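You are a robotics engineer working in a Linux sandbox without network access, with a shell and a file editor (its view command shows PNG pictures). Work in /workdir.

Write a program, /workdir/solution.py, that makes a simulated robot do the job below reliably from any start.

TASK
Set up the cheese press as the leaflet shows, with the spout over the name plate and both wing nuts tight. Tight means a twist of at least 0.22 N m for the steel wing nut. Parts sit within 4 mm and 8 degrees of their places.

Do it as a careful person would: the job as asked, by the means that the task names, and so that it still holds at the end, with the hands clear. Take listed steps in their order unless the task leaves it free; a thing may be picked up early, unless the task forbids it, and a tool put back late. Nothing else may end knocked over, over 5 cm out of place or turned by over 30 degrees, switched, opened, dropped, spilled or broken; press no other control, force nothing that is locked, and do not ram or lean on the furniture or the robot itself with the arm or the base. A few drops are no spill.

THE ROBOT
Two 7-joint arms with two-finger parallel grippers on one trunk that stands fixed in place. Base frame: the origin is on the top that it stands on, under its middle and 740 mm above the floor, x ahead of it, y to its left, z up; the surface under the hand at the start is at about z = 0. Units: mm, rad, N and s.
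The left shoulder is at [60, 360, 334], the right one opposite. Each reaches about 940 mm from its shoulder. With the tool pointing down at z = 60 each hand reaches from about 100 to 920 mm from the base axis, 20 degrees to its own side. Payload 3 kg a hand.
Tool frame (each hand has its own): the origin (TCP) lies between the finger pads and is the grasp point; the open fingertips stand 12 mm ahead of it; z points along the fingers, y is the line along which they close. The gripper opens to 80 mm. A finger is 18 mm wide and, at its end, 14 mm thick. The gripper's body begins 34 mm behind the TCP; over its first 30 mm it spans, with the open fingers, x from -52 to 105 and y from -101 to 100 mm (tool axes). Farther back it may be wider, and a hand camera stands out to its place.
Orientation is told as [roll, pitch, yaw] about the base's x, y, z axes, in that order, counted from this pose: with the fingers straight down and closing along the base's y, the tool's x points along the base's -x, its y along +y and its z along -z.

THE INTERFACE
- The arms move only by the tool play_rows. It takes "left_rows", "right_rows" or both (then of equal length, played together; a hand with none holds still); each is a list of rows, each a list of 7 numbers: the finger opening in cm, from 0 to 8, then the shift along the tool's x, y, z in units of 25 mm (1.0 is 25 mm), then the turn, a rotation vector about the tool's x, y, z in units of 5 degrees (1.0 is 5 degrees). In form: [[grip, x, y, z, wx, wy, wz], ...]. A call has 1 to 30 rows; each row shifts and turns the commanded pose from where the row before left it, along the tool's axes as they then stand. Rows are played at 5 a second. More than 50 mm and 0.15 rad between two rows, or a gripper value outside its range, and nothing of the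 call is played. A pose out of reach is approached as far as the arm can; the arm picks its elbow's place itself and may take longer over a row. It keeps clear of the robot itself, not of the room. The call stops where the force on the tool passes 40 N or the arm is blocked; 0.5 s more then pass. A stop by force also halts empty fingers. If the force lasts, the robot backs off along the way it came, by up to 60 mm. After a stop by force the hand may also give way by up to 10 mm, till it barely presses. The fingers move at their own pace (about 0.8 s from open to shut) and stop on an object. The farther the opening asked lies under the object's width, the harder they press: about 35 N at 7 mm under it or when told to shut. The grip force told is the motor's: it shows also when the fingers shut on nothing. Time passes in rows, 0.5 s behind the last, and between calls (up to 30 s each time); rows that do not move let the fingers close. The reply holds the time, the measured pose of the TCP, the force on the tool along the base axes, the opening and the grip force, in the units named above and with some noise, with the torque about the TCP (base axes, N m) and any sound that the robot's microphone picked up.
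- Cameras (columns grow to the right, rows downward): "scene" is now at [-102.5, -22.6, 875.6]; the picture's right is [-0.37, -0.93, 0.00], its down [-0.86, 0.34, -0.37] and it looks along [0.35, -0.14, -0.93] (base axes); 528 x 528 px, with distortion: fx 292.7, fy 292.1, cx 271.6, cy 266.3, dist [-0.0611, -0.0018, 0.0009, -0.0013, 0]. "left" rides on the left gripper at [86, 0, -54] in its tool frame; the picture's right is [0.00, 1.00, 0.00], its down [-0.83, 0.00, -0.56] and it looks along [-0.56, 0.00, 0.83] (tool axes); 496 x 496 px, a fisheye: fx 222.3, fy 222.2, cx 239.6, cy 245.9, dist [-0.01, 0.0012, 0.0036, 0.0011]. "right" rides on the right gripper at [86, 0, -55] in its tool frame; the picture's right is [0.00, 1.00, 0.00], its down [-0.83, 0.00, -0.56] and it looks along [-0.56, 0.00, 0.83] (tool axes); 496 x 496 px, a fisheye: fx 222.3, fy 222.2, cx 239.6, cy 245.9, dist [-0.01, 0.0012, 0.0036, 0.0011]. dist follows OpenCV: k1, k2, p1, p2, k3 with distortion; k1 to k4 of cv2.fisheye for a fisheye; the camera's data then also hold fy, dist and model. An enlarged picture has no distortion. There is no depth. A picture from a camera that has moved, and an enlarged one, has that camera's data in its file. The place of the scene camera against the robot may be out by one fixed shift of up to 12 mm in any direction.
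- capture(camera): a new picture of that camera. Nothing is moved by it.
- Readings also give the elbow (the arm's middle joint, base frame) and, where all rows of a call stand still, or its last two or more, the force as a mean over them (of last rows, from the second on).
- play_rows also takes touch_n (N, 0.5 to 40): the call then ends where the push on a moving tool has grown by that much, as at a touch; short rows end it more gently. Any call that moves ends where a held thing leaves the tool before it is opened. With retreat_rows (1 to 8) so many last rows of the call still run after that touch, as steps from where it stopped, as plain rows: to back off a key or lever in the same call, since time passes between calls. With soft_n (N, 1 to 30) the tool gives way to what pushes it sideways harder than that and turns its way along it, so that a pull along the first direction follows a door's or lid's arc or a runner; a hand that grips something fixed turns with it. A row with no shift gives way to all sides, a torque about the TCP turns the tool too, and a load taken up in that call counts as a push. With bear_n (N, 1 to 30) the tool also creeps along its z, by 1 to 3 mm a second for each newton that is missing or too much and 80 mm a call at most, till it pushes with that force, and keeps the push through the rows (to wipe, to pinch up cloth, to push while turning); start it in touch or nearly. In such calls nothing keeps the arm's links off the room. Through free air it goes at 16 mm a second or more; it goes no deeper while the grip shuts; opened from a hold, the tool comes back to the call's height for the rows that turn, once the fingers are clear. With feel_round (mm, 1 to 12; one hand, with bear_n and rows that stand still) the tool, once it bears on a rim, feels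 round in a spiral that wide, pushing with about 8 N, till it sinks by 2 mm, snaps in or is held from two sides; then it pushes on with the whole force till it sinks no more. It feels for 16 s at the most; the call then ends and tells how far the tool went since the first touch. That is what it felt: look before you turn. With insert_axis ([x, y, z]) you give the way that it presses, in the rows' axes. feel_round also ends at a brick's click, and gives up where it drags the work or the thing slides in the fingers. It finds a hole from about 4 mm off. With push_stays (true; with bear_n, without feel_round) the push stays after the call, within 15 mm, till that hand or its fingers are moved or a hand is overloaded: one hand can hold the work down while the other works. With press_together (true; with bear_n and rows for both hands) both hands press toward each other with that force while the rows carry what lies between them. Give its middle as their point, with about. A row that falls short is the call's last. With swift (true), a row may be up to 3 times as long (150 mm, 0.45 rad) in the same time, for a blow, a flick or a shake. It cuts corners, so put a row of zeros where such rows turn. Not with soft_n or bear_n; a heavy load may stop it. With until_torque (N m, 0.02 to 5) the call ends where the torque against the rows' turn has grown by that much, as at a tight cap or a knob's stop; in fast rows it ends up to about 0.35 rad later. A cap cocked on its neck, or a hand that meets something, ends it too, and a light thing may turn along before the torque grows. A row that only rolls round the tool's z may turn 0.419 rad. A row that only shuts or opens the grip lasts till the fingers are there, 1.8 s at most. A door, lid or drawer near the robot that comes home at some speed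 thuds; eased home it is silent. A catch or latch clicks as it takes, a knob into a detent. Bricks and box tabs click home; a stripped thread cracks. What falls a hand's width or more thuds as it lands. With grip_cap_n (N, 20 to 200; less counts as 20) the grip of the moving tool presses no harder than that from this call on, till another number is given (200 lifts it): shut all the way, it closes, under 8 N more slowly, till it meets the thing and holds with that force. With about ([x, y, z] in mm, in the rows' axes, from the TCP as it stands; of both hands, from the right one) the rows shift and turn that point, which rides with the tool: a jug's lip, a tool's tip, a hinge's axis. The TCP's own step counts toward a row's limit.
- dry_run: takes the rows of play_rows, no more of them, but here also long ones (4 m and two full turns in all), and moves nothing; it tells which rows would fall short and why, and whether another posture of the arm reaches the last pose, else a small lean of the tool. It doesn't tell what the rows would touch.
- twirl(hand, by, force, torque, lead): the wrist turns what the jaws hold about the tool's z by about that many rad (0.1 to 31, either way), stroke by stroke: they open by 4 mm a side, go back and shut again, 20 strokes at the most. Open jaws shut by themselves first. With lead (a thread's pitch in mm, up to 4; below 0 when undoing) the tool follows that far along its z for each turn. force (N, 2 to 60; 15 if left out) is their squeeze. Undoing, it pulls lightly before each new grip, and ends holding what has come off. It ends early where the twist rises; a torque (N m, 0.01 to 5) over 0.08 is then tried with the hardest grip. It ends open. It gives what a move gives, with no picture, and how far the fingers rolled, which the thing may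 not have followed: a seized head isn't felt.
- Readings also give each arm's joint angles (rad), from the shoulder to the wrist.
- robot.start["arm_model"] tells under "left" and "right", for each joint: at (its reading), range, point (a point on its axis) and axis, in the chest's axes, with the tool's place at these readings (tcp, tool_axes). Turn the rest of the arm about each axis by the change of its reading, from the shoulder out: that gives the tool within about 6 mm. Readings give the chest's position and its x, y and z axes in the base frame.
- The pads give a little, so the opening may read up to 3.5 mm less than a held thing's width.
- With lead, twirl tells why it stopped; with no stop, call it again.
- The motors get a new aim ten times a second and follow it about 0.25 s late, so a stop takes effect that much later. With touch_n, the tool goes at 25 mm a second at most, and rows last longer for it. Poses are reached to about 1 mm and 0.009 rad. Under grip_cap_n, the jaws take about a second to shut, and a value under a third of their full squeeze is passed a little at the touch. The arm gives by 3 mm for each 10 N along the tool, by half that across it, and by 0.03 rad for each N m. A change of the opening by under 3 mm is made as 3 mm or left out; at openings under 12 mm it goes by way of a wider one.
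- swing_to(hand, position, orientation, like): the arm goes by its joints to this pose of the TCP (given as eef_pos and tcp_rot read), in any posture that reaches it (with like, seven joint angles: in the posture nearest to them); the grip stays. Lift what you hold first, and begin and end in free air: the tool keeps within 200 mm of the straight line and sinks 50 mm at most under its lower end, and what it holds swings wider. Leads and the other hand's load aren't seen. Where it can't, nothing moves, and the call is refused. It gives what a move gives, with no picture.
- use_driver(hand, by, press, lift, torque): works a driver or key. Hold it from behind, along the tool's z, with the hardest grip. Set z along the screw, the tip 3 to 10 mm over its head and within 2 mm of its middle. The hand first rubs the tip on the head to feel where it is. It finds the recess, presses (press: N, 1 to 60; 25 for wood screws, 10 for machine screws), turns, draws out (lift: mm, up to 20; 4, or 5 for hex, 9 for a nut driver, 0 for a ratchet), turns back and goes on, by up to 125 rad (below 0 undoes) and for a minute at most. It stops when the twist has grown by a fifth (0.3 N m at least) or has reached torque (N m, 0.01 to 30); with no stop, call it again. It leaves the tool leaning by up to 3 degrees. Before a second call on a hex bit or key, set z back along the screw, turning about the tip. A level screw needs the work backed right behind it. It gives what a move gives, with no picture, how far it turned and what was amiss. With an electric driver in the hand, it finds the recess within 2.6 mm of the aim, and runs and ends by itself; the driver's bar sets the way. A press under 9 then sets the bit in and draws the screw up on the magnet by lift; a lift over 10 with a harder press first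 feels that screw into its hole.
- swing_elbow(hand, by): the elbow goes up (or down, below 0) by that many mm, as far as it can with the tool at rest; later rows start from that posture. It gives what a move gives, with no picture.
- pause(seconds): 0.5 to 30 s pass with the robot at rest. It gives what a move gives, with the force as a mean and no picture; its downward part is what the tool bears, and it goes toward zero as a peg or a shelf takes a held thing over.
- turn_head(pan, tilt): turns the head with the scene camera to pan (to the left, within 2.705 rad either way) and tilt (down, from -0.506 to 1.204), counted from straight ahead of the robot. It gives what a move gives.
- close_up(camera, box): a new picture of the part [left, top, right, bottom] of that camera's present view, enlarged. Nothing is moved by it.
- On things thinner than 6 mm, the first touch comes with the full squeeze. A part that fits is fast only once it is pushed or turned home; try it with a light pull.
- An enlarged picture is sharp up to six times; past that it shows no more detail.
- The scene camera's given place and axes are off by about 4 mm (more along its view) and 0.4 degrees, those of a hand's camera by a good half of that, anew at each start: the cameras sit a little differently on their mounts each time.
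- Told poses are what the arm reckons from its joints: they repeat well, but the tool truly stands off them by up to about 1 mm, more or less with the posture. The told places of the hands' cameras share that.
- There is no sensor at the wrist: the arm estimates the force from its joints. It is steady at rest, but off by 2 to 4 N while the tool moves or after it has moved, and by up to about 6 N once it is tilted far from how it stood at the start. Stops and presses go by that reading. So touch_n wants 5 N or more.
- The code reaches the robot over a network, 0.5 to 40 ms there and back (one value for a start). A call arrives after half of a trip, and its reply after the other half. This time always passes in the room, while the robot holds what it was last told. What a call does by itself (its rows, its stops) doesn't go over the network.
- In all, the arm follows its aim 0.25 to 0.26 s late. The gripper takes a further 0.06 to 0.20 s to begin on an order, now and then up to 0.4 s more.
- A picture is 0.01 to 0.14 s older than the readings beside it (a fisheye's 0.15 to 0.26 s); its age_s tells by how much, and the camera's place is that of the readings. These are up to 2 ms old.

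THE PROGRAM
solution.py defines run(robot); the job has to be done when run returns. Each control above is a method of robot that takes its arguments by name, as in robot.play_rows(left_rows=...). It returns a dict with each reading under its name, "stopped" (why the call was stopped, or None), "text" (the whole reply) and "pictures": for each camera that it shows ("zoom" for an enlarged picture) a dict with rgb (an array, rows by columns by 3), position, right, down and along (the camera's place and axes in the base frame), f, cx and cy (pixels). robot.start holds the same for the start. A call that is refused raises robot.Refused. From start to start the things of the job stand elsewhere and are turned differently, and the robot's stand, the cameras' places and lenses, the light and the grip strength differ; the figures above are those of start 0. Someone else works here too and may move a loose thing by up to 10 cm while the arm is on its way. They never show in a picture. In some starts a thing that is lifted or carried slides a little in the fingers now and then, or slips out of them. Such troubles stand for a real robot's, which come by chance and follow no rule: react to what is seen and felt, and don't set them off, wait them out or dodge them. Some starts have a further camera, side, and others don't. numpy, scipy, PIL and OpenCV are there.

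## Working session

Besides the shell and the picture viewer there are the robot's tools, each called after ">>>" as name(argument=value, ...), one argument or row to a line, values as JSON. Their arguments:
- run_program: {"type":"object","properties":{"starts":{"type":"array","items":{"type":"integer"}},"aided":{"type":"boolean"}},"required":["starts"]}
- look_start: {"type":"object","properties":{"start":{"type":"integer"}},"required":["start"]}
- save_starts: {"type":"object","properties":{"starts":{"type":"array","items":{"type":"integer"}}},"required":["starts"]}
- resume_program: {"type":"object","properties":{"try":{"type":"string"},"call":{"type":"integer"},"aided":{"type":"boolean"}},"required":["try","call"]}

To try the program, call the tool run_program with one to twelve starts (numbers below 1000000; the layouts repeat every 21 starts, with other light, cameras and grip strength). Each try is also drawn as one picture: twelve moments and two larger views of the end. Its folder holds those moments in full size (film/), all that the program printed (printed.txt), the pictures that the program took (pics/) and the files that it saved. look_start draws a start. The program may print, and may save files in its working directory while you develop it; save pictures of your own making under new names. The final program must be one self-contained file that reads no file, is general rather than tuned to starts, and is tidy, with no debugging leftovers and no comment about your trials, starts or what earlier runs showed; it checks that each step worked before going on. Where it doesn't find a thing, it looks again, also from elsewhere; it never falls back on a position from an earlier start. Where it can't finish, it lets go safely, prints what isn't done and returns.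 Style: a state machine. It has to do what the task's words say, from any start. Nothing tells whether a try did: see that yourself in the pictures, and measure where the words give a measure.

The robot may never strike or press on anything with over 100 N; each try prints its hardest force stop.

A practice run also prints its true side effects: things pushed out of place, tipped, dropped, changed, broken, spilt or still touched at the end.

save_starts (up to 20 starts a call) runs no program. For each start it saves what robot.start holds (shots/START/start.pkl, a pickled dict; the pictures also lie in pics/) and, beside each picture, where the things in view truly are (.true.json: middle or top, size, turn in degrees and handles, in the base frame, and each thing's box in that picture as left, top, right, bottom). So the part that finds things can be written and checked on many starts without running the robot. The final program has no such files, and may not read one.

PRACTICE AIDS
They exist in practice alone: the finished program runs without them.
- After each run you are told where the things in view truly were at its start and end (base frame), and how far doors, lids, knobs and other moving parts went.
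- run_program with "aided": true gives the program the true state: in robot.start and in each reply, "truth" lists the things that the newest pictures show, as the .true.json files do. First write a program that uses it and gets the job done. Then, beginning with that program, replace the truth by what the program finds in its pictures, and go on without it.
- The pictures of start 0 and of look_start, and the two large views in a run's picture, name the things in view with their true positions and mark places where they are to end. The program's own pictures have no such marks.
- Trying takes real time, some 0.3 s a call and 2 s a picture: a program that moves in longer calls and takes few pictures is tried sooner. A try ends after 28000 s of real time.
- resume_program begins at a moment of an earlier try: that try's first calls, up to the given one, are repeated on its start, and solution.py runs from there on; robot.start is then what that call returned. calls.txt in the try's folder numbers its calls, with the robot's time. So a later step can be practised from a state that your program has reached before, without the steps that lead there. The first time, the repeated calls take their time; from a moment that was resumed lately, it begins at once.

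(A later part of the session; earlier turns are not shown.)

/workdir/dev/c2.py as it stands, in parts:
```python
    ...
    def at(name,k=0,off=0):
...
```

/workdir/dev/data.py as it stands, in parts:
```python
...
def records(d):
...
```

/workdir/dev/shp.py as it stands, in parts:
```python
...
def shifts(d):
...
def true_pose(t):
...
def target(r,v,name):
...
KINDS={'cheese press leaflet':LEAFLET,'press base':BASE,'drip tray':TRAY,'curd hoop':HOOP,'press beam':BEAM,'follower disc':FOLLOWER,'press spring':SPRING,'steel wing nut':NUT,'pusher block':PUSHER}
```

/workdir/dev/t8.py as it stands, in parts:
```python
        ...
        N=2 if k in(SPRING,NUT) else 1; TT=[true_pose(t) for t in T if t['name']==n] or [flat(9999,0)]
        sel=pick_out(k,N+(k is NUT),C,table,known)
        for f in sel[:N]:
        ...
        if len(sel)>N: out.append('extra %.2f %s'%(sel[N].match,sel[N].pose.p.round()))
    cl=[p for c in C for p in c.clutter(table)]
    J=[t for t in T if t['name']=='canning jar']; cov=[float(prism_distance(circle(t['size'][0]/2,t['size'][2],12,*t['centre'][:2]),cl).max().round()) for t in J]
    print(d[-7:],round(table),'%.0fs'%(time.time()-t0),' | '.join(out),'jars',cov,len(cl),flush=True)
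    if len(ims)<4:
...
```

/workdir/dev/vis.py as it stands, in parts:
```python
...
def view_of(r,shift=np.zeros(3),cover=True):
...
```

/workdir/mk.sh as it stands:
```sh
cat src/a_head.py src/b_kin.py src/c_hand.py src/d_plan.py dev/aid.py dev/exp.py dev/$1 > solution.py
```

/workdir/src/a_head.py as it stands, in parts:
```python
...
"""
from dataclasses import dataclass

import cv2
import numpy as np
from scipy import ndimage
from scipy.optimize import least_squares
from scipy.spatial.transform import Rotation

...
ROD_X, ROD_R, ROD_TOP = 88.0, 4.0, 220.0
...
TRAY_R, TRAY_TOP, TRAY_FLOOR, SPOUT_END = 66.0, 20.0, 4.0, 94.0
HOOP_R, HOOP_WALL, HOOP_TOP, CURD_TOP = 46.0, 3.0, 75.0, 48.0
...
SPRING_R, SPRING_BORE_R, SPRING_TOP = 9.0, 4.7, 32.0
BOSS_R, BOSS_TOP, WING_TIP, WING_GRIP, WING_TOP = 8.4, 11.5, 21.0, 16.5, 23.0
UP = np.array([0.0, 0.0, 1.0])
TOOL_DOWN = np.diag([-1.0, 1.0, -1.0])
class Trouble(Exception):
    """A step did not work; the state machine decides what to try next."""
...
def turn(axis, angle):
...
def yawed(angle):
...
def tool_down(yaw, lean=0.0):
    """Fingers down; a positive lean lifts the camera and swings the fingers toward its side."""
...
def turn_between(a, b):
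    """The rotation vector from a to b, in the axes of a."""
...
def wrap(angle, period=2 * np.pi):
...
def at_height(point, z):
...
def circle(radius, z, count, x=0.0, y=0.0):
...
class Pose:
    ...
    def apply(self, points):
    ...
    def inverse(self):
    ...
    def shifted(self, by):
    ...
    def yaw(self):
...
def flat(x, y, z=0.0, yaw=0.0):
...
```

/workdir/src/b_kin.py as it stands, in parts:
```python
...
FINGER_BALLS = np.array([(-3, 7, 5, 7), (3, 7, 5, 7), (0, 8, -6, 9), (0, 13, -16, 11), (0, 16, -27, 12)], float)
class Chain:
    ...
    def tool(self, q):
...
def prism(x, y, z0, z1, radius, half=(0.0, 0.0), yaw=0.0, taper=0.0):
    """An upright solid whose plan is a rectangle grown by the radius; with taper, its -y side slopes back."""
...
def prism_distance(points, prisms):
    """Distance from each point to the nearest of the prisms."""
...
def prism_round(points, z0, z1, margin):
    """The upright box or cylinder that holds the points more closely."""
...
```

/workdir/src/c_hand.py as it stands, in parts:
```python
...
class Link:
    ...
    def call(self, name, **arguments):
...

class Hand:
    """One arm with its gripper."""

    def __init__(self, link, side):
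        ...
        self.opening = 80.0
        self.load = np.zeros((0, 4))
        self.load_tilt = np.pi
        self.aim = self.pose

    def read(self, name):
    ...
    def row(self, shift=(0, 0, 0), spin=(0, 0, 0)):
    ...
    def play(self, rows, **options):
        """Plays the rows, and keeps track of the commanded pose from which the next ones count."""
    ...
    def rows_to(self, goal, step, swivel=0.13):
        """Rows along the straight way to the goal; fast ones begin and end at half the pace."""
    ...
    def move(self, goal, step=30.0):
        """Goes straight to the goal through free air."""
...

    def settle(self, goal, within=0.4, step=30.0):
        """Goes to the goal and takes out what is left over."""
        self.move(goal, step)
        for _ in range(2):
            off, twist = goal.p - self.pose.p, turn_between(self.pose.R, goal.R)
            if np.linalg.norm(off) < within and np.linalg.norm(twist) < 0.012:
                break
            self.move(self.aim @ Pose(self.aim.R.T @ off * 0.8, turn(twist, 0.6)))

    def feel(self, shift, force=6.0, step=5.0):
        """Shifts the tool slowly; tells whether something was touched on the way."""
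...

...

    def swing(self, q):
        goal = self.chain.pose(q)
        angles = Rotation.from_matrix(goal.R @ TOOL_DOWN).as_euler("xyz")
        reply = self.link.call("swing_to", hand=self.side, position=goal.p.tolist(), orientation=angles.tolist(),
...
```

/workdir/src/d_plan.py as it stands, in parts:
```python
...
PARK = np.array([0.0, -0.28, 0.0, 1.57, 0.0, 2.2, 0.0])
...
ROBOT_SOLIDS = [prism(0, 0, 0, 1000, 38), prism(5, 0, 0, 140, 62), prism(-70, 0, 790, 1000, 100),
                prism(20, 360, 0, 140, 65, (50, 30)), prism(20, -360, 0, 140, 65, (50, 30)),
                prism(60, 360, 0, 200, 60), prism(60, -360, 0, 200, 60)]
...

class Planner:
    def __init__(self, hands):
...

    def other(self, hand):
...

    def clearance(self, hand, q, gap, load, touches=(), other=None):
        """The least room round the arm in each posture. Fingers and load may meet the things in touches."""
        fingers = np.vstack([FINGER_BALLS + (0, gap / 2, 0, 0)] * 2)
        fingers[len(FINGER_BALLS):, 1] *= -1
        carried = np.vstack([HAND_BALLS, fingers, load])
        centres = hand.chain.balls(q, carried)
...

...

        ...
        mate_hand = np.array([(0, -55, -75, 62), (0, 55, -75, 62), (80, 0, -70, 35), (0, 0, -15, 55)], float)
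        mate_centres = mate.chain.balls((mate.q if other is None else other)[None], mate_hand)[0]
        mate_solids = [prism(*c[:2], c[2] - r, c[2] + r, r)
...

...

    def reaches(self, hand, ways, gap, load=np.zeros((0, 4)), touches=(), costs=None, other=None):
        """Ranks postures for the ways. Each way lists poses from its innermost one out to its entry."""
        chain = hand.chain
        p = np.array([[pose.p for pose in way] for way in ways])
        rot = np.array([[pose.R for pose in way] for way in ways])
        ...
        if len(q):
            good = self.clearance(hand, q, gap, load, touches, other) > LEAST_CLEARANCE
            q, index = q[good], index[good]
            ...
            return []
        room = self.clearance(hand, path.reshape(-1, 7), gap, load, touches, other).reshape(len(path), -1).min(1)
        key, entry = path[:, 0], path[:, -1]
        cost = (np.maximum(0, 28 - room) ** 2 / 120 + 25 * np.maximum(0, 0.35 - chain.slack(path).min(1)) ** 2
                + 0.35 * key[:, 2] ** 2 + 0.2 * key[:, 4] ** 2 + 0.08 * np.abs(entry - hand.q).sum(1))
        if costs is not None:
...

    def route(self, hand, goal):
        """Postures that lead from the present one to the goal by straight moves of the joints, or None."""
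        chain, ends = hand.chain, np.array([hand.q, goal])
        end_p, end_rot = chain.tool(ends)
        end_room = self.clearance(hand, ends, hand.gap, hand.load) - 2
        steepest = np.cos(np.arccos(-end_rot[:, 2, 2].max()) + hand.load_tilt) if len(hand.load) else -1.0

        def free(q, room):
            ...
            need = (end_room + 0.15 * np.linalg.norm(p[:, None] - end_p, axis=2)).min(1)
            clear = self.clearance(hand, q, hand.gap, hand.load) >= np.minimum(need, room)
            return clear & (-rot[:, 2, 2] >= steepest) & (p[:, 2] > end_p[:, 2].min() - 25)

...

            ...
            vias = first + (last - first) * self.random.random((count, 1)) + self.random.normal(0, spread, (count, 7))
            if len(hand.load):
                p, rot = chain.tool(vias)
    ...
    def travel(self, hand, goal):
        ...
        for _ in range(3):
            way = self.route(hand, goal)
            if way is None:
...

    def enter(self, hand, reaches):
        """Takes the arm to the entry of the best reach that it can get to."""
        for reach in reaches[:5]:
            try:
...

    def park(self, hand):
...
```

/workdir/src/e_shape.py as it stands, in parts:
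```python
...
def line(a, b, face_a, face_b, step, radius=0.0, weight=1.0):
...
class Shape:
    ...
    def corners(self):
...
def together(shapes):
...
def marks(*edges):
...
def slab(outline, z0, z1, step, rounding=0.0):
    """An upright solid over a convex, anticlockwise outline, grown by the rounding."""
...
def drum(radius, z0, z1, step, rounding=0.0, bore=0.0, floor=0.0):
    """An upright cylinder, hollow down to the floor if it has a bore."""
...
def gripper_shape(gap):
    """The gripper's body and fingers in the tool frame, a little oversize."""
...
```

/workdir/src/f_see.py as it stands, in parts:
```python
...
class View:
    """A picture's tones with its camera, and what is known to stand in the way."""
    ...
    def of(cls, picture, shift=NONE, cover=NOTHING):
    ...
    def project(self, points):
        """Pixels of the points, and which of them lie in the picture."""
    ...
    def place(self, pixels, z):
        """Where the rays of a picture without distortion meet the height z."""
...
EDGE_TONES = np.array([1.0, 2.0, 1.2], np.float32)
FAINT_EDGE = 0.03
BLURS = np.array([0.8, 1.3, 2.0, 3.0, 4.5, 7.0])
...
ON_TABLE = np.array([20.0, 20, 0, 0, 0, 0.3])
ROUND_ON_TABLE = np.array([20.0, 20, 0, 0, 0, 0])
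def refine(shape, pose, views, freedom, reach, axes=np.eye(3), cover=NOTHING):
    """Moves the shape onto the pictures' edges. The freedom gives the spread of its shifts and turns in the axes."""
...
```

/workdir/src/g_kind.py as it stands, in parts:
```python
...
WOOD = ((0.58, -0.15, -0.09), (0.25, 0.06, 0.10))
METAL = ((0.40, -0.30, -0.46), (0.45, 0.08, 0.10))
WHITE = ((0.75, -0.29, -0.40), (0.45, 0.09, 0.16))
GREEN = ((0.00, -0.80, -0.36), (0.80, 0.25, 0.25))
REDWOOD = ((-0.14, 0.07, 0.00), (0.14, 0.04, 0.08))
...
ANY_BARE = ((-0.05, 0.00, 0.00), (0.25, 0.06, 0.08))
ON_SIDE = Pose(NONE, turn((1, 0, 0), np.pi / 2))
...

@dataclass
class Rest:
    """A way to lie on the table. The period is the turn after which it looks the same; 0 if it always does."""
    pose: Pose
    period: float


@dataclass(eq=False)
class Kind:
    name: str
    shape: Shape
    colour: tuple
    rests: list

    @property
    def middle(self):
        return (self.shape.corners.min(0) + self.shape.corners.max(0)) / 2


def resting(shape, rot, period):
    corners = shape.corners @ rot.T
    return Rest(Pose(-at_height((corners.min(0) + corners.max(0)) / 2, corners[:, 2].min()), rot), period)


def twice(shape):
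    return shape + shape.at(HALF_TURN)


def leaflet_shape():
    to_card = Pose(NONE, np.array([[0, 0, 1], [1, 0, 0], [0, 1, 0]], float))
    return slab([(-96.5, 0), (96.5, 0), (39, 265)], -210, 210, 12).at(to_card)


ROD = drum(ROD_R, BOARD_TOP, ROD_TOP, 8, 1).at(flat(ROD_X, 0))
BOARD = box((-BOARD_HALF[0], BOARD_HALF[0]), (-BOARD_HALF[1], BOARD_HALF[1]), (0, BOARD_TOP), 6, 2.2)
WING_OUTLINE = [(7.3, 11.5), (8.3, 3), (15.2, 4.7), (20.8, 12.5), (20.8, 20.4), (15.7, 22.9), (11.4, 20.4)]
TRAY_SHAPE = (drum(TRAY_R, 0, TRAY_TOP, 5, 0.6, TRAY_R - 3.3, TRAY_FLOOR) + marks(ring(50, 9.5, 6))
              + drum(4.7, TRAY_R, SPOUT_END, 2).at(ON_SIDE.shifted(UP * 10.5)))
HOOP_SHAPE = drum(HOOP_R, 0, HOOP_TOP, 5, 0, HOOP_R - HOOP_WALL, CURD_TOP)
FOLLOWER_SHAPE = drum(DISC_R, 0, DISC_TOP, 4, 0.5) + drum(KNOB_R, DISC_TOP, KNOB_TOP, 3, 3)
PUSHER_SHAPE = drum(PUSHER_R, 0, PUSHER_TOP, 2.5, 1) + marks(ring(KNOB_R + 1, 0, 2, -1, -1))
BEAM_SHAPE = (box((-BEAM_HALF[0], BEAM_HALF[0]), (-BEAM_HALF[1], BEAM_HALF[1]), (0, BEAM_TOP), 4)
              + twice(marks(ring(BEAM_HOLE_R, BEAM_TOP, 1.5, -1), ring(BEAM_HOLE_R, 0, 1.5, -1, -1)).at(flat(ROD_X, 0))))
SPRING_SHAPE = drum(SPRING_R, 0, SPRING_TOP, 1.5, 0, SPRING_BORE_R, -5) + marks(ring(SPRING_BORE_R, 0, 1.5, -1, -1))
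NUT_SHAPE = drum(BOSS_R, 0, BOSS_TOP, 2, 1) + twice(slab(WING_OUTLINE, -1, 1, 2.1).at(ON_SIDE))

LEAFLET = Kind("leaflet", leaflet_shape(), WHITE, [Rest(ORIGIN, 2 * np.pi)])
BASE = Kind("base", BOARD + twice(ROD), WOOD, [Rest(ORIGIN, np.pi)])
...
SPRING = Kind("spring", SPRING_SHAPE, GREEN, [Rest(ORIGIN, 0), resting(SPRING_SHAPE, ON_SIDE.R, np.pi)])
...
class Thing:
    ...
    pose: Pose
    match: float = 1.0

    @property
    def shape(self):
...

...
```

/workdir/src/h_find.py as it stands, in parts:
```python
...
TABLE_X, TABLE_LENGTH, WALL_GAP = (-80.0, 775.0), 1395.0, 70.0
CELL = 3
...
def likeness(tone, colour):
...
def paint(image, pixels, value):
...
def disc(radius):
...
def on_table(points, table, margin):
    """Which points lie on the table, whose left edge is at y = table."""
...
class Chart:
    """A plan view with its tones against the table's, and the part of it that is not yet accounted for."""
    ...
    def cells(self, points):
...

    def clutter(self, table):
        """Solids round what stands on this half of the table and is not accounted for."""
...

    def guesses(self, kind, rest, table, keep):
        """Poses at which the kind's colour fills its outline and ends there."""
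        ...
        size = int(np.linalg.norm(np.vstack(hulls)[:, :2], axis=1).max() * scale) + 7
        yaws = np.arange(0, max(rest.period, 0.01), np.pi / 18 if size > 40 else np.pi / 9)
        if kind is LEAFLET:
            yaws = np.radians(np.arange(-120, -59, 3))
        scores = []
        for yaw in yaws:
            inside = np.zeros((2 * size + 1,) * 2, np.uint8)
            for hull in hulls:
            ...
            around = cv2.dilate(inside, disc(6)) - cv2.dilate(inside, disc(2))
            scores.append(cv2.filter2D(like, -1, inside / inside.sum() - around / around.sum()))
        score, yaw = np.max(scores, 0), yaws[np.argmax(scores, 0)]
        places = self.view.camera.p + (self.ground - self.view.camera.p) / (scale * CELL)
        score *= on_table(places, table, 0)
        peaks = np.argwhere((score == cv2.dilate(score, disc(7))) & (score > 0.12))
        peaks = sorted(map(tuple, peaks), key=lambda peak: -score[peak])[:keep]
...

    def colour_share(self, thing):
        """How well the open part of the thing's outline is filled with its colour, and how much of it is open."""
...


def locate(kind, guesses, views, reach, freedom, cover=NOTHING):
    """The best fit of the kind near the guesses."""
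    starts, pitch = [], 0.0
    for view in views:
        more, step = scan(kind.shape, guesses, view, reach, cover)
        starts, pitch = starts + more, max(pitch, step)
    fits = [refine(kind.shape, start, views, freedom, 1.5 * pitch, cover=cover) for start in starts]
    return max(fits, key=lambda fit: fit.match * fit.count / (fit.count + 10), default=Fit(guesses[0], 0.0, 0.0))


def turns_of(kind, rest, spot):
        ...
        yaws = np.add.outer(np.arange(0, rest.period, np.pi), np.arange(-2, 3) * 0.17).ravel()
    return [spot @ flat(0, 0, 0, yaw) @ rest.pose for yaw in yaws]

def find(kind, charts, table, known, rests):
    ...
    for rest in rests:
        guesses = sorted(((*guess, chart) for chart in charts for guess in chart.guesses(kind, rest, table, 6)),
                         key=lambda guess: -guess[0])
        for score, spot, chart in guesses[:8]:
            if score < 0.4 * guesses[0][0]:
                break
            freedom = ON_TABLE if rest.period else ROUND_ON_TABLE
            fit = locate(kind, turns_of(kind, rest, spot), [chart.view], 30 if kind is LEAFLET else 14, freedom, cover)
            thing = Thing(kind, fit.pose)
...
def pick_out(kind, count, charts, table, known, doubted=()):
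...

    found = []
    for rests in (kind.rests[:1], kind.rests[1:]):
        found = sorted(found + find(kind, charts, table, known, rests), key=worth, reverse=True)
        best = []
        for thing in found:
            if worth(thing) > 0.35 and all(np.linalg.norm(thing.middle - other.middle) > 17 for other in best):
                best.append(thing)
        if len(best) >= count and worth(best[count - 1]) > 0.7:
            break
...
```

```bash
cd /workdir && python - <<'E'
s=open('src/h_find.py').read()
s=s.replace("around / around.sum()))","around / around.sum(),\n                                       borderType=cv2.BORDER_CONSTANT))")
a=s.index("        peaks = np.argwhere"); b=s.index("    def colour_share")
s=s[:a]+'''        found = []
        while len(found) < keep and score.max() > 0.12:
            peak = np.unravel_index(score.argmax(), score.shape)
            found.append((score[peak], flat(*places[peak][:2], 0, yaw[peak])))
            cv2.circle(score, (int(peak[1]), int(peak[0])), min(size - 2, 14), 0, -1)
        return found

'''+s[b:]
a=s.index('    def clutter'); b=s.index('    def guesses')
s=s[:a]+'''    def clutter(self, table, width):
        """Solids round the unknown things of that width or more, which are then accounted for."""
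        strange = (likeness(self.tone, ANY_BARE) < 0.25) & (self.ground[..., 0] > 140) & on_table(self.ground, table, 6)
        strange = cv2.morphologyEx(strange * self.open, cv2.MORPH_OPEN, disc(1))
        strange = cv2.morphologyEx(cv2.morphologyEx(strange, cv2.MORPH_CLOSE, disc(3)), cv2.MORPH_OPEN, disc(2))
        count, labels = cv2.connectedComponents(strange)
        solids = []
        for patch in (labels == label for label in range(1, count)):
            inner = 2 * CELL * cv2.distanceTransform(patch.astype(np.uint8), cv2.DIST_L2, 3).max()
            if inner >= width:
                points = self.ground[patch]
                paint(self.open, self.cells(np.vstack([points + shift for shift in circle(10, 0, 8)])), 0)
                if points[:, 1].mean() * self.view.camera.p[1] > 0:
                    solids.append(prism_round(points, 0, min(175, 3.5 * inner), 12))
        return solids

'''+s[b:]
open('src/h_find.py','w').write(s)
s=open('src/g_kind.py').read()
s=s.replace("slab([(-96.5, 0), (96.5, 0), (39, 265)], -210, 210, 12)","slab([(-96.5, 0), (96.5, 0), (66, 265)], -209, 209, 12)")
open('src/g_kind.py','w').write(s)
s=open('dev/t8.py').read()
s=s.replace("        sel=pick_out","        if k is SPRING: cl=[p for c in C for p in c.clutter(table,48)]\n        sel=pick_out").replace("    cl=[p for c in C for p in c.clutter(table)]","    small=[p for c in C for p in c.clutter(table,18)]; cl+=small").replace("cov,len(cl)","cov,len(cl),[np.array(p)[[0,1,3,4,5,7]].round().tolist() for p in small]")
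open('dev/t8.py','w').write(s)
E
(python dev/t8.py 0 2 > /tmp/a & python dev/t8.py 1 2 >/tmp/b; wait); cat /tmp/a /tmp/b
```

```text
start22 770 9s extra 0.56 [-84. 591.   0.] | pus 2.3/0 0.57 jars [-2.0] 4 []
start24 865 7s extra 0.54 [-86. 635.   0.] jars [-6.0, -9.0, -4.0] 4 []
start27 962 7s lea 6.0/1 0.59 | extra 0.50 [-77. 688.   8.] jars [] 3 []
start31 567 8s !!lea 7.0/0 0.81[ 0.37  0.86  0.37  0.95 78.  ][6.68 2.07 0.  ] | extra 0.41 [-86. 229.   8.] | pus 4.5/0 0.54 jars [-6.0] 4 []
start33 959 8s extra 0.54 [-78. 682.   8.] jars [-4.0] 3 []
start36 966 8s extra 0.54 [-79. 694.   8.] | pus 3.1/0 0.46[  0.46   0.48   0.41   1.   104.  ][2.94 1.   0.  ] jars [-2.0] 3 []
start40 670 9s extra 0.41 [-83. 545.   0.] | pus 4.2/0 0.56 jars [-6.0, -9.0] 4 []
start29 570 8s !!lea 8.2/0 0.62[  0.35   0.65   0.35   0.94 107.  ][-8.07  1.3   0.  ] | extra 0.40 [ 780. -601.    0.] | pus 4.8/0 0.54 jars [-13.0] 4 []
start35 866 7s lea 1.5/0 0.60 | extra 0.48 [-82. 638.   0.] jars [-6.0, 0.0, -5.0] 4 []
start39 469 7s extra 0.42 [-87. 233.   8.] jars [-7.0] 3 []
start45 871 7s lea 1.8/0 0.60 | extra 0.57 [-77. 640.   8.] jars [-3.0, 6.0, -2.0] 5 [[730.0, 800.0, 32.0, 10.0, 12.0, 78.0]]
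start52 572 8s pus 1.0/0 0.58 jars [-10.0] 3 []
start57 963 7s extra 0.52 [-93. 685.   8.] | pus 4.6/0 0.56 jars [-7.0] 3 []
start23 568 8s !!nut 641.4/-128 0.36[ 0.49  0.4   0.68  0.78 55.  ][ 536.8    -0.05 -351.  ] | extra 0.35 [-78. 516.   8.] jars [-3.0, -3.0] 5 [[219.0, -526.0, 12.0, 21.0, 12.0, 78.0]]
start25 471 7s  jars [-7.0, -4.0] 3 []
start28 769 8s extra 0.53 [-77. 588.   8.] | pus 4.7/0 0.60 jars [-7.0, -3.0] 4 []
start32 667 10s extra 0.49 [-82. 538.   0.] jars [-11.0] 4 []
start34 567 9s extra 0.41 [-86. 235.   8.] jars [-6.0, -10.0] 4 []
start37 869 8s lea 0.8/-1 0.56 | !!nut 897.9/-108 0.56[ 0.62  0.6   0.66  0.99 69.5 ][-641.46   -0.05 -628.3 ] jars [-3.0, -4.0, -7.0] 5 [[315.0, -162.0, 11.0, 21.0, 12.0, 78.0]]
start26 964 8s extra 0.53 [-100.  690.    8.] jars [-5.0, -9.0, -4.0, -8.0] 3 []
start30 470 8s !!lea 9372.7/84 0.71[ 0.35  0.82  0.32  0.88 82.  ][-9361.15  -465.41     0.  ] jars [-7.0] 3 []
start38 869 9s !!lea 8.9/-0 0.58[  0.32   0.61   0.46   0.8  108.  ][-8.92  0.05  0.  ] | extra 0.49 [-85. 642.   0.] | pus 2.2/0 0.57 jars [-4.0] 4 []
start43 769 8s extra 0.46 [-94. 206.   8.] jars [1.0] 4 []
start48 963 9s lea 1.0/0 0.53 | extra 0.37 [ -84. -229.    8.] jars [] 3 []
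start54 963 7s extra 0.53 [-72. 687.   8.] jars [-4.0] 3 []
```

```bash
cd /workdir && sed -i 's/score \*= on_table(places, table, 0)/score *= on_table(places, table, 22)/; s/chart.guesses(kind, rest, table, 6))/chart.guesses(kind, rest, table, 8))/; s/in guesses\[:8\]:/in guesses[:12]:/; s/if score < 0.4 \* guesses\[0\]\[0\]:/if score < 0.45 * guesses[0][0]:/' src/h_find.py; (python dev/t8.py 0 2 > /tmp/a & python dev/t8.py 1 2 >/tmp/b; wait); cat /tmp/a /tmp/b | cut -c1-150
```

```text
start22 770 7s pus 2.3/0 0.57 jars [-2.0] 4 []
start24 865 6s  jars [-6.0, -9.0, -4.0] 4 []
start27 962 7s lea 6.0/1 0.59 jars [] 3 []
start31 567 7s !!lea 7.0/0 0.81[ 0.37  0.86  0.37  0.95 78.  ][6.68 2.07 0.  ] | pus 4.5/0 0.54 jars [-6.0] 4 []
start33 959 6s  jars [-4.0] 3 []
start36 966 7s pus 3.1/0 0.46[  0.46   0.48   0.41   1.   104.  ][2.94 1.   0.  ] jars [-2.0] 3 []
start40 670 7s pus 4.2/0 0.56 jars [-6.0, -9.0] 4 []
start29 570 7s !!lea 8.2/0 0.62[  0.35   0.65   0.35   0.94 107.  ][-8.07  1.3   0.  ] | pus 4.8/0 0.54 jars [-13.0] 4 []
start35 866 7s extra 0.50 [404. -50.   0.] jars [-6.0, 0.0, -5.0] 4 []
start39 469 6s  jars [-7.0] 3 []
start45 871 7s  jars [-3.0, 6.0, -2.0] 5 [[730.0, 800.0, 32.0, 10.0, 12.0, 78.0]]
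start52 572 7s pus 1.0/0 0.58 jars [-10.0] 3 []
start57 963 8s !!lea 6.9/0 0.68[ 0.42  0.72  0.45  0.8  88.5 ][0.95 6.87 0.  ] | extra 0.35 [117. 308.   0.] | pus 4.6/0 0.56 jars [-7.0] 3 []
start23 568 6s  jars [-3.0, -3.0] 4 []
start25 471 6s  jars [-7.0, -4.0] 3 []
start28 769 7s pus 4.7/0 0.60 jars [-7.0, -3.0] 4 []
start32 667 7s  jars [-11.0] 4 []
start34 567 7s  jars [-6.0, -10.0] 4 []
start37 869 6s  jars [-3.0, -4.0, -7.0] 4 []
start26 964 7s  jars [-5.0, -9.0, -4.0, -8.0] 3 []
start30 470 6s !!lea 9372.7/84 0.71[ 0.35  0.82  0.32  0.88 82.  ][-9361.15  -465.41     0.  ] jars [-7.0] 3 []
start38 869 7s pus 2.2/0 0.57 jars [-4.0] 4 []
start43 769 8s  jars [1.0] 4 []
start48 963 9s lea 1.0/0 0.53 jars [] 3 []
start54 963 7s  jars [-4.0] 3 []
```

```bash
cd /workdir && python - <<'E'
s=open('src/c_hand.py').read()
s=s.replace('''class Hand:
    """One arm with its gripper."""
''','''@dataclass
class Load:
    """What the planner needs of a hand: its gap, balls round what it holds, and how far that may be tipped."""
    gap: float
    balls: np.ndarray = field(default_factory=lambda: np.zeros((0, 4)))
    tilt: float = np.pi


class Hand:
    """One arm with its gripper."""
''')
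s=s.replace('''        self.load = np.zeros((0, 4))
        self.load_tilt = np.pi
''','''        self.load = Load(self.opening)
''')
s=s.replace('''    def settle(self, goal, within=0.4, step=30.0):
        """Goes to the goal and takes out what is left over."""
        self.move(goal, step)
        for _ in range(2):
            off, twist = goal.p - self.pose.p, turn_between(self.pose.R, goal.R)
            if np.linalg.norm(off) < within and np.linalg.norm(twist) < 0.012:
                break
''','''    def settle(self, goal, within=0.5, step=25.0):
        """Goes to the goal and takes out what is left over."""
        self.move(goal, step)
        for _ in range(3):
            off, twist = goal.p - self.pose.p, turn_between(self.pose.R, goal.R)
            if np.linalg.norm(off) < within and np.linalg.norm(twist) < 0.016 * within:
                break
''')
a=s.index('    def feel('); b=s.index('    def swing')
s=s[:a]+'''    def rise(self, z, step=25.0):
        if z > self.aim.p[2] + 1:
            self.move(Pose(at_height(self.aim.p, z), self.aim.R), step)

    def feel_down(self, z, force=6.0):
        """Lowers the tool to the height or till it touches; a touch counts once it is felt twice at one place."""
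        for attempt in range(4):
            before = self.pose.p[2]
            stop = self.play(self.rows_to(Pose(at_height(self.aim.p, z), self.aim.R), 5.0), touch_n=force)["stopped"]
            if stop and "left the tool" in stop:
                raise Trouble(f"the {self.side} arm was stopped: {stop}")
            if not stop or self.pose.p[2] < z + 1 or (attempt and before - self.pose.p[2] < 3):
                return
            self.move(self.aim.shifted(UP * 1.5))

    def jaws(self, opening):
        self.opening = float(np.clip(opening, 0, 80))
        self.play([self.row()])
        self.load = Load(self.gap)

'''+s[b:]
open('src/c_hand.py','w').write(s)
s=open('src/a_head.py').read()
s=s.replace('from dataclasses import dataclass\n','from dataclasses import dataclass, field\nfrom enum import Enum, auto\n').replace('from scipy import ndimage\nfrom scipy.optimize import least_squares\n','')
s=s.replace('''    @property
    def yaw(self):''','''    def apart(self, other):
        """The distance and the angle to the other pose."""
        return np.linalg.norm(self.p - other.p), np.linalg.norm(turn_between(self.R, other.R))

    @property
    def yaw(self):''')
open('src/a_head.py','w').write(s)

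s=open('src/d_plan.py').read()
s=s.replace('''    def clearance(self, hand, q, gap, load, touches=(), other=None):
        """The least room round the arm in each posture. Fingers and load may meet the things in touches."""
        fingers = np.vstack([FINGER_BALLS + (0, gap / 2, 0, 0)] * 2)''','''    def clearance(self, hand, q, load, touches=(), other=PARK):
        """The least room round the arm in each posture. Fingers and load may meet the things in touches."""
        fingers = np.vstack([FINGER_BALLS + (0, load.gap / 2, 0, 0)] * 2)''')
s=s.replace("fingers, load])","fingers, load.balls])").replace("(mate.q if other is None else other)[None]","other[None]")
s=s.replace("def reaches(self, hand, ways, gap, load=np.zeros((0, 4)), touches=(), costs=None, other=None):","def reaches(self, hand, ways, load, touches=(), costs=None, near=None):")
s=s.replace('''        chain = hand.chain
        p = np.array([[pose.p''','''        if not ways:
            return []
        chain = hand.chain
        p = np.array([[pose.p''')
s=s.replace("self.clearance(hand, q, gap, load, touches, other)","self.clearance(hand, q, load, touches)").replace("7), gap, load, touches, other)","7), load, touches)")
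s=s.replace("+ 0.08 * np.abs(entry - hand.q).sum(1))","+ joint_distance(entry, hand.q if near is None else near))")
s=s.replace('''    def route(self, hand, goal):
        """Postures that lead from the present one to the goal by straight moves of the joints, or None."""
        chain, ends = hand.chain, np.array([hand.q, goal])''','''    def route(self, hand, start, goal, load, other=PARK):
        """Postures that lead from the start to the goal by straight moves of the joints, or None."""
        chain, ends = hand.chain, np.array([start, goal])''')
s=s.replace("self.clearance(hand, ends, hand.gap, hand.load) - 2","self.clearance(hand, ends, load, other=other) - 2")
s=s.replace("steepest = np.cos(np.arccos(-end_rot[:, 2, 2].max()) + hand.load_tilt) if len(hand.load) else -1.0","steepest = np.cos(min(np.pi, np.arccos(np.clip(-end_rot[:, 2, 2].max(), -1, 1)) + load.tilt))")
s=s.replace("self.clearance(hand, q, hand.gap, hand.load) >=","self.clearance(hand, q, load, other=other) >=").replace("if len(hand.load):","if len(load.balls):")
s=s.replace("way = self.route(hand, goal)","way = self.route(hand, hand.q, goal, hand.load, self.other(hand).q)")
s=s.replace('''        """Takes the arm to the entry of the best reach that it can get to."""
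''','''        """Parks the other arm, and takes this one to the entry of the best reach that it can get to."""
        self.park(self.other(hand))
''')
s=s.replace('''class Planner:''','''def joint_distance(a, b):
    """The cost of going from one posture to another; rolling the forearm over costs most."""
    change = np.abs(a - b)
    return 0.08 * change.sum(-1) + 1.5 * np.maximum(0, change[..., 4] - 1.5)


class Planner:''')
open('src/d_plan.py','w').write(s)

s=open('src/g_kind.py').read()
a=s.index('@dataclass(eq=False)\nclass Kind'); b=s.index('def resting')
s=s[:a]+'''@dataclass
class Grasp:
    """The tool's pose in the thing's frame, and how much less liked it is than the best."""
    pose: Pose
    cost: float


@dataclass(eq=False)
class Kind:
    """Spins are the poses under which it stays the same; width is the gap of the jaws on it."""
    name: str
    shape: Shape
    colour: tuple
    rests: list
    spins: list = None
    grasps: list = None
    opening: float = 0.0
    width: tuple = None
    balls: np.ndarray = None
    tilt: float = 1.5

    @property
    def middle(self):
        return (self.shape.corners.min(0) + self.shape.corners.max(0)) / 2

    @property
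    def size(self):
        return float(np.linalg.norm(self.shape.corners - self.middle, axis=1).max())

    def load(self, grip, gap=None):
        """The load of a hand that holds it, with the thing at the pose grip in the tool frame."""
        return Load(gap or self.width[1], np.column_stack([grip.apply(self.balls[:, :3]), self.balls[:, 3]]), self.tilt)


'''+s[b:]
a=s.index('LEAFLET = Kind'); b=s.index('@dataclass(eq=False)\nclass Thing')
s=s[:a]+'''ROD_END = drum(ROD_R, ROD_TOP - 40, ROD_TOP, 1.5, 1)
LEANS = (0.0, 0.3, -0.3, 0.55, -0.55, 0.8, -0.8, 1.0, -1.0, 1.25, -1.25, 1.57, -1.57)

LEAFLET = Kind("leaflet", leaflet_shape(), WHITE, [Rest(ORIGIN, 2 * np.pi)])
BASE = Kind("base", BOARD + twice(ROD), WOOD, [Rest(ORIGIN, np.pi)])
TRAY = Kind("drip tray", TRAY_SHAPE, METAL, [Rest(ORIGIN, 2 * np.pi)], [ORIGIN],
            [grasp for angle in np.radians(np.arange(-60, 241, 15)) for side in (np.pi / 2, -np.pi / 2)
             for grasp in pinches(yawed(angle) @ (TRAY_R - 1, 0, 22), angle + side, LEANS[:5])],
            16, (1.5, 7), balls(18, circle(50, 10, 8), [(0, -80, 10)]), 0.35)
HOOP = Kind("curd hoop", HOOP_SHAPE, WHITE, [Rest(ORIGIN, 0), resting(HOOP_SHAPE, ON_SIDE.R, 2 * np.pi)], yaws(16),
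            [grasp for yaw in (0, np.pi) for grasp in pinches((0, HOOP_R - 1.5, 70), yaw, LEANS[:9])],
            16, (1.5, 7), balls(19, circle(29, 15, 6), circle(29, 55, 6)), 0.35)
FOLLOWER = Kind("follower", FOLLOWER_SHAPE, WOOD, [Rest(ORIGIN, 0)], yaws(12), pinches((0, 0, 30), 0, LEANS[:5]),
                45, (20, 26), balls(14, circle(30, 10, 6)), 0.9)
PUSHER = Kind("pusher", PUSHER_SHAPE, REDWOOD, [Rest(ORIGIN, 0), resting(PUSHER_SHAPE, ON_SIDE.R, 2 * np.pi)],
              yaws(12), pinches((0, 0, 41), 0, LEANS), 66, (37, 44), balls(25, [(0, 0, 18)]), 0.9)
BEAM = Kind("beam", BEAM_SHAPE, WOOD, [Rest(ORIGIN, np.pi), resting(BEAM_SHAPE, ON_SIDE.R, np.pi)], yaws(2),
            pinches((0, 0, 17), 0, LEANS[:5]), 58, (31, 37), balls(19, [(x, 0, 11) for x in range(-96, 97, 24)]), 0.6)
SPRING = Kind("spring", SPRING_SHAPE, GREEN, [Rest(ORIGIN, 0), resting(SPRING_SHAPE, ON_SIDE.R, np.pi)],
              [spin @ end for spin in yaws(12) for end in (ORIGIN, Pose(UP * SPRING_TOP, TOOL_DOWN))],
              pinches((0, 0, 23), 0, LEANS, True), 40, (14, 20), balls(11, [(0, 0, 9)]))
NUT = Kind("wing nut", NUT_SHAPE, METAL,
           [resting(NUT_SHAPE, turn((0, 1, 0), roll) @ ON_SIDE.R, 2 * np.pi) for roll in (0, 0.37, -0.37)]
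           + [Rest(ORIGIN, np.pi)], yaws(2),
           [grasp for skew in (0, 0.37, -0.37) for grasp in pinches((0, 0, WING_GRIP), np.pi / 2 + skew, LEANS, True,
                                                                    8 * abs(skew))],
           56, (36, 44), balls(10, [(0, 0, 7)]))


'''+s[b:]
s=s.replace('''def leaflet_shape():''','''def yaws(count):
    return [flat(0, 0, 0, 2 * np.pi * k / count) for k in range(count)]


def balls(radius, *centres):
    return np.array([(*centre, radius) for centre in np.vstack(centres)])


def pinches(point, yaw, leans, by_tips=False, cost=0.0):
    """Grasps round the point. A low thing is taken by the tips, near the corner that points away from the hand."""
    grasps = []
    for lean in leans:
        rot, slant = tool_down(yaw, lean), np.sin(2 * lean)
        on_pad = np.array([4 * slant, 0, 5 + 2 * abs(slant)]) if by_tips else NONE
        grasps.append(Grasp(Pose(point - rot @ on_pad, rot), cost + min(abs(lean), 0.8) * (3.0 if lean > 0 else 4.0)))
    return grasps


def leaflet_shape():''')
s=s.replace("])\n\nROD_END","])\nROD_END").replace("at(ON_SIDE))\n\nROD_END","at(ON_SIDE))\nROD_END")
s=s.replace('''    match: float = 1.0
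''','''    match: float = 1.0
    on_press: bool = False
''')
s+='''
    @property
    def solids(self):
        return [prism_round(hull, hull[:, 2].min(), hull[:, 2].max(), 2) for hull in self.shape.hulls]


'''
open('src/g_kind.py','w').write(s)
s=open('src/h_find.py').read()
s=s.replace("        yaws = np.arange(0, max(rest.period","        angles = np.arange(0, max(rest.period").replace("            yaws = np.radians(np.arange(-120","            angles = np.radians(np.arange(-120").replace("        for yaw in yaws:\n            inside","        for yaw in angles:\n            inside").replace("yaws[np.argmax","angles[np.argmax")
s=s.replace("        yaws = ","        angles = ").replace("for yaw in yaws]","for yaw in angles]")
open('src/h_find.py','w').write(s)
E
cat > src/i_room.py <<'E'


# ---------------------------------------------------------------------------------------------
# The hand cameras
# ---------------------------------------------------------------------------------------------
# The borders of one finger's black pad in the tool frame, with the jaws wide open.
PAD_LINES = np.array([[(7.5, 50.1, -3.95), (8.0, 49.75, 8.1)], [(5.8, 48.95, -4.9), (-8.7, 48.95, -4.9)],
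                      [(7.45, 43, 10.6), (7.45, 48, 10.6)], [(-9.95, 42, -4.85), (-9.95, 48, -4.85)]])
PADS = marks(*(line(a * (1, side, 1), b * (1, side, 1), NONE, NONE, 0.6) for a, b in PAD_LINES for side in (1, -1)))


class Eye:
    """A hand's camera, with the shift that corrects its told place."""

    def __init__(self, hand):
        self.hand, self.shift = hand, NONE

    def view(self, picture):
        return View.of(picture, self.hand.pose.R @ self.shift, gripper_shape(self.hand.gap).at(self.hand.pose))

    def wide(self):
        self.hand.link.call("pause", seconds=0.5)
        return self.view(self.hand.link.call("capture", camera=self.hand.side)["pictures"][self.hand.side])

    def zoom(self, wide, points):
        pixels, last = wide.project(points)[0], len(wide.tone) - 1
        half = np.clip(np.ptp(pixels, axis=0).max() / 2, 25, last / 2)
        middle = np.clip((pixels.min(0) + pixels.max(0)) / 2, half, last - half)
        region = [int(value) for value in (*(middle - half), *(middle + half))]
        return self.view(self.hand.link.call("close_up", camera=self.hand.side, box=region)["pictures"]["zoom"])

    def best(self, wide, shape, margin):
        """An enlarged view of the shape if it shows small, else the wide one."""
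        points = np.vstack([shape.corners + shift for shift in circle(margin, 0, 4)])
        pixels, inside = wide.project(points)
        return self.zoom(wide, points) if inside.all() and np.ptp(pixels, axis=0).max() < 200 else wide

    def plan_view(self):
        wide = self.wide()
        x, y = wide.camera.p[:2].round()
        outward = 1 if self.hand.side == "left" else -1
        tiles = [self.zoom(wide, circle(325, 0, 8, x + dx, y + outward * dy)[1::2])
                 for dx in (-170, 230) for dy in (-480, -90, 300)]
        return plan_view([wide, *tiles], (-100, 900), (y - 660, y + 660))

    def calibrate(self):
        """Finds the camera's true place from where it sees the open fingers."""
        self.hand.jaws(80)
        self.shift = NONE
        view = self.zoom(self.wide(), self.hand.pose.apply([(0, -58, 0), (0, 58, 0)]))
        view.cover, tool = NOTHING, self.hand.pose
        fit = max((refine(PADS, tool @ flat(0, y, z), [view], np.array([4, 4, 4, 0, 0, 0.0]), 2.5, tool.R)
                   for y in (-3, 0, 3) for z in (-3, 0, 3)), key=lambda fit: fit.match)
        if fit.match < 0.6:
            raise Trouble(f"the {self.hand.side} camera does not show the fingers")
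        self.shift = -tool.inverse().apply(fit.pose.p)


# ---------------------------------------------------------------------------------------------
# What is known of the room
# ---------------------------------------------------------------------------------------------
BACK_WALL = prism(1275, 0, 0, 2000, 0, (500, 2000))


class Room:
    def __init__(self):
        self.table = None
        self.leaflet = None
        self.base = None
        self.clutter = []
        self.loose = []
        self.placed = []
        self.doubted = []

    @property
    def press(self):
        return [self.base, *self.placed]

    @property
    def things(self):
        return [thing for thing in (self.leaflet, *self.press, *self.loose) if thing]

    def cover(self, *left_out):
        return together(thing.shape for thing in self.things if thing not in left_out)

    def solids(self):
        """The solids that the arms keep clear of, by the thing that they belong to."""
        solids = {thing: thing.solids for thing in (*self.loose, *self.placed)}
        solids["room"] = [BACK_WALL, prism(0, self.table + WALL_GAP + 1000, 0, 2000, 0, (2000, 1000)), *self.clutter]
        if self.base:
            solids["board"], solids["rods"] = self.base.solids[:1], self.base.solids[1:]
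        if self.leaflet:
            pose = self.leaflet.pose
            solids["leaflet"] = [prism(*pose.p[:2], 0, 268, 4, (214, 96.5), pose.yaw, 0.58)]
        return solids

    def move_press(self, change):
        for thing in self.press:
            thing.pose = change @ thing.pose

    def fit_press(self, views, reach, cover=NOTHING):
        """Fits the base with all that is on it; it counts as moved only if it is seen well."""
        pose = self.base.pose
        whole = Kind("press", together(thing.shape for thing in self.press).at(pose.inverse()), WOOD, [])
        fit = locate(whole.shape, [pose], views, reach, ON_TABLE, cover + self.cover(*self.press))
        if fit.match > SEEN and fit.count > 40:
            self.move_press(fit.pose @ pose.inverse())
            return True
        return False

    def survey(self, views, wanted):
        """Finds the base, the wanted kinds and what else stands on the table."""
        charts = [Chart(view) for view in views]
        if self.table is None:
            self.table = charts[0].left_edge()
        self.loose, self.clutter, known = [], [], []

        def look_for(kind, count=1):
            found = pick_out(kind, count, charts, self.table, known, self.doubted) if count else []
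            known.extend(found)
            return found

        self.leaflet = next(iter(look_for(LEAFLET)), self.leaflet)
        if self.base is None:
            self.base = next(iter(look_for(BASE)), None)
        elif not self.fit_press(views, 8):
            for base in pick_out(BASE, 1, charts, self.table, known):
                turned = wrap(base.pose.yaw - self.base.pose.yaw, np.pi)
                self.move_press(flat(*base.pose.p, self.base.pose.yaw + turned) @ self.base.pose.inverse())
        if self.base:
            known.extend(thing for thing in self.press if thing not in known)
            for chart in charts:
                chart.account_for(together(thing.shape for thing in self.press), 6)
        for kinds, width in (((TRAY, HOOP, BEAM, FOLLOWER), 62), ((SPRING, NUT, PUSHER), 18)):
            for kind in kinds:
                self.loose += look_for(kind, wanted.count(kind))
            self.clutter += [solid for chart in charts for solid in chart.clutter(self.table, width)]

    def free_spots(self, thing, count):
        """Well spread places on the table with room for the thing, each with its cost."""
        spots = np.array([(x, y, 10.0) for x in range(170, 621, 30) for y in range(-660, 661, 30)])
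        solids = [solid for owner, own in self.solids().items() if owner is not thing for solid in own]
        free = prism_distance(spots, solids + ROBOT_SOLIDS) - thing.kind.size
        cost = (np.linalg.norm(spots[:, :2] - (400, 0.4 * self.base.pose.p[1]), axis=1) / 130
                + np.maximum(0, 70 - free) / 25)
        cost[(free < 15) | ~on_table(spots, self.table, thing.kind.size + 60)] = np.inf
        found = []
        while len(found) < count and np.isfinite(cost.min()):
            best = cost.argmin()
            found.append((spots[best, :2], cost[best]))
            cost[np.linalg.norm(spots - spots[best], axis=1) < 110] = np.inf
        return found


E
sed -i 's/whole = Kind("press", together(thing.shape for thing in self.press).at(pose.inverse()), WOOD, \[\])/whole = together(thing.shape for thing in self.press).at(pose.inverse())/; s/locate(whole.shape,/locate(whole,/' src/i_room.py
sed -i 's/def locate(kind, guesses/def locate(shape, guesses/; s/The best fit of the kind near/The best fit of the shape near/; s/scan(kind.shape, guesses/scan(shape, guesses/; s/refine(kind.shape, start/refine(shape, start/; s/fit = locate(kind, turns_of/fit = locate(kind.shape, turns_of/' src/h_find.py
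sed -i 's/^FAINT_EDGE = 0.03/FAINT_EDGE = 0.03\nSEEN = 0.5/' src/f_see.py
cat > dev/t10.py <<'E'
from shp import *
# match of close looks: true vs displaced, with scan
res={}
rng=np.random.default_rng(0)
for d in SURVEYS:
    for r in records(d):
        name=r['tag'] if r['tag'] in KINDS else r['tag'][6:] if r['tag'].startswith('table ') else r['tag'][4:] if r['tag'].startswith('low ') else None
        if not name or (r['tag'] in KINDS and not r['zoom']): continue
        v=view_of(r,shifts(d)[r['cam']]); t=target(r,v,name) if r['zoom'] else min([t for t in r['truth'] if t['name']==name],key=lambda t:np.linalg.norm(t['centre']-v.tool.p))
        if not t: continue
        k=KINDS[name]; P=true_pose(t); fr=ON_TABLE if k.rests[0].period else ROUND_ON_TABLE
        G=P.shifted(np.r_[rng.uniform(-7,7,2),0]); f=locate(k.shape,[G],[v],12,fr)
        bad=max((locate(k.shape,[P.shifted(s)],[v],12,fr) for s in circle(35,0,4)),key=lambda f:f.match*(f.count>30))
        res.setdefault((name,r['tag'].split()[0] if r['tag']!=name else 'zoom'),[]).append((np.linalg.norm(f.pose.p-P.p),f.match,bad.match,f.count))
for n,x in res.items(): x=np.array(x); print(n,len(x),'err',np.percentile(x[:,0],[50,90,100]),'match',np.percentile(x[:,1],[0,10,50]),'bad',np.percentile(x[:,2],[50,100]),'n',x[:,3].min())
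E
time python dev/t10.py
```

```text
('steel wing nut', 'zoom') 21 err [0.9  1.72 2.45] match [0.71 0.72 0.75] bad [0.21 0.4 ] n 90.0
('press beam', 'zoom') 10 err [0.92 1.92 3.27] match [0.92 0.93 0.95] bad [0.76 0.81] n 143.5
('press spring', 'zoom') 22 err [0.98 1.71 2.24] match [0.91 0.91 0.92] bad [0.18 0.3 ] n 103.0
('curd hoop', 'zoom') 11 err [0.85 1.26 2.06] match [0.7  0.7  0.81] bad [0.22 0.31] n 123.0
('pusher block', 'zoom') 12 err [0.91 1.35 1.53] match [0.7  0.75 0.77] bad [0.34 0.41] n 102.0
('press base', 'zoom') 13 err [1.4  2.5  2.92] match [0.84 0.85 0.9 ] bad [0.51 0.58] n 210.5
('follower disc', 'zoom') 9 err [1.02 1.34 1.58] match [0.73 0.76 0.78] bad [0.2  0.28] n 117.0
('drip tray', 'zoom') 10 err [0.94 1.23 1.33] match [0.8  0.82 0.9 ] bad [0.37 0.42] n 175.0
('drip tray', 'table') 10 err [1.44 1.92 2.24] match [0.77 0.78 0.85] bad [0.37 0.43] n 222.5
('drip tray', 'low') 10 err [0.96 1.97 5.53] match [0.63 0.69 0.76] bad [0.35 0.45] n 171.5
('curd hoop', 'table') 6 err [1.5  4.39 7.1 ] match [0.76 0.78 0.85] bad [0.4  0.43] n 134.0
('curd hoop', 'low') 6 err [1.22 1.55 1.65] match [0.77 0.77 0.82] bad [0.33 0.37] n 120.5
('follower disc', 'table') 5 err [1.45 2.15 2.29] match [0.69 0.7  0.75] bad [0.27 0.33] n 117.5
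('follower disc', 'low') 5 err [1.14 1.65 1.67] match [0.63 0.64 0.66] bad [0.29 0.35] n 93.0
('pusher block', 'table') 5 err [1.13 1.45 1.63] match [0.7  0.72 0.78] bad [0.36 0.46] n 102.0
('pusher block', 'low') 5 err [0.57 1.31 1.34] match [0.77 0.78 0.81] bad [0.41 0.56] n 102.0
('press beam', 'table') 3 err [1.33 1.9  2.04] match [0.94 0.95 0.96] bad [0.73 0.74] n 154.0
('press beam', 'low') 3 err [0.27 0.57 0.64] match [0.91 0.91 0.94] bad [0.76 0.81] n 91.5
('press spring', 'table') 6 err [0.62 2.6  3.58] match [0.86 0.87 0.92] bad [0.37 0.61] n 103.0
('press spring', 'low') 6 err [1.18 2.67 3.91] match [0.83 0.84 0.87] bad [0.57 0.62] n 103.0
real	0m24.119s
user	0m24.024s
sys	0m0.168s
```

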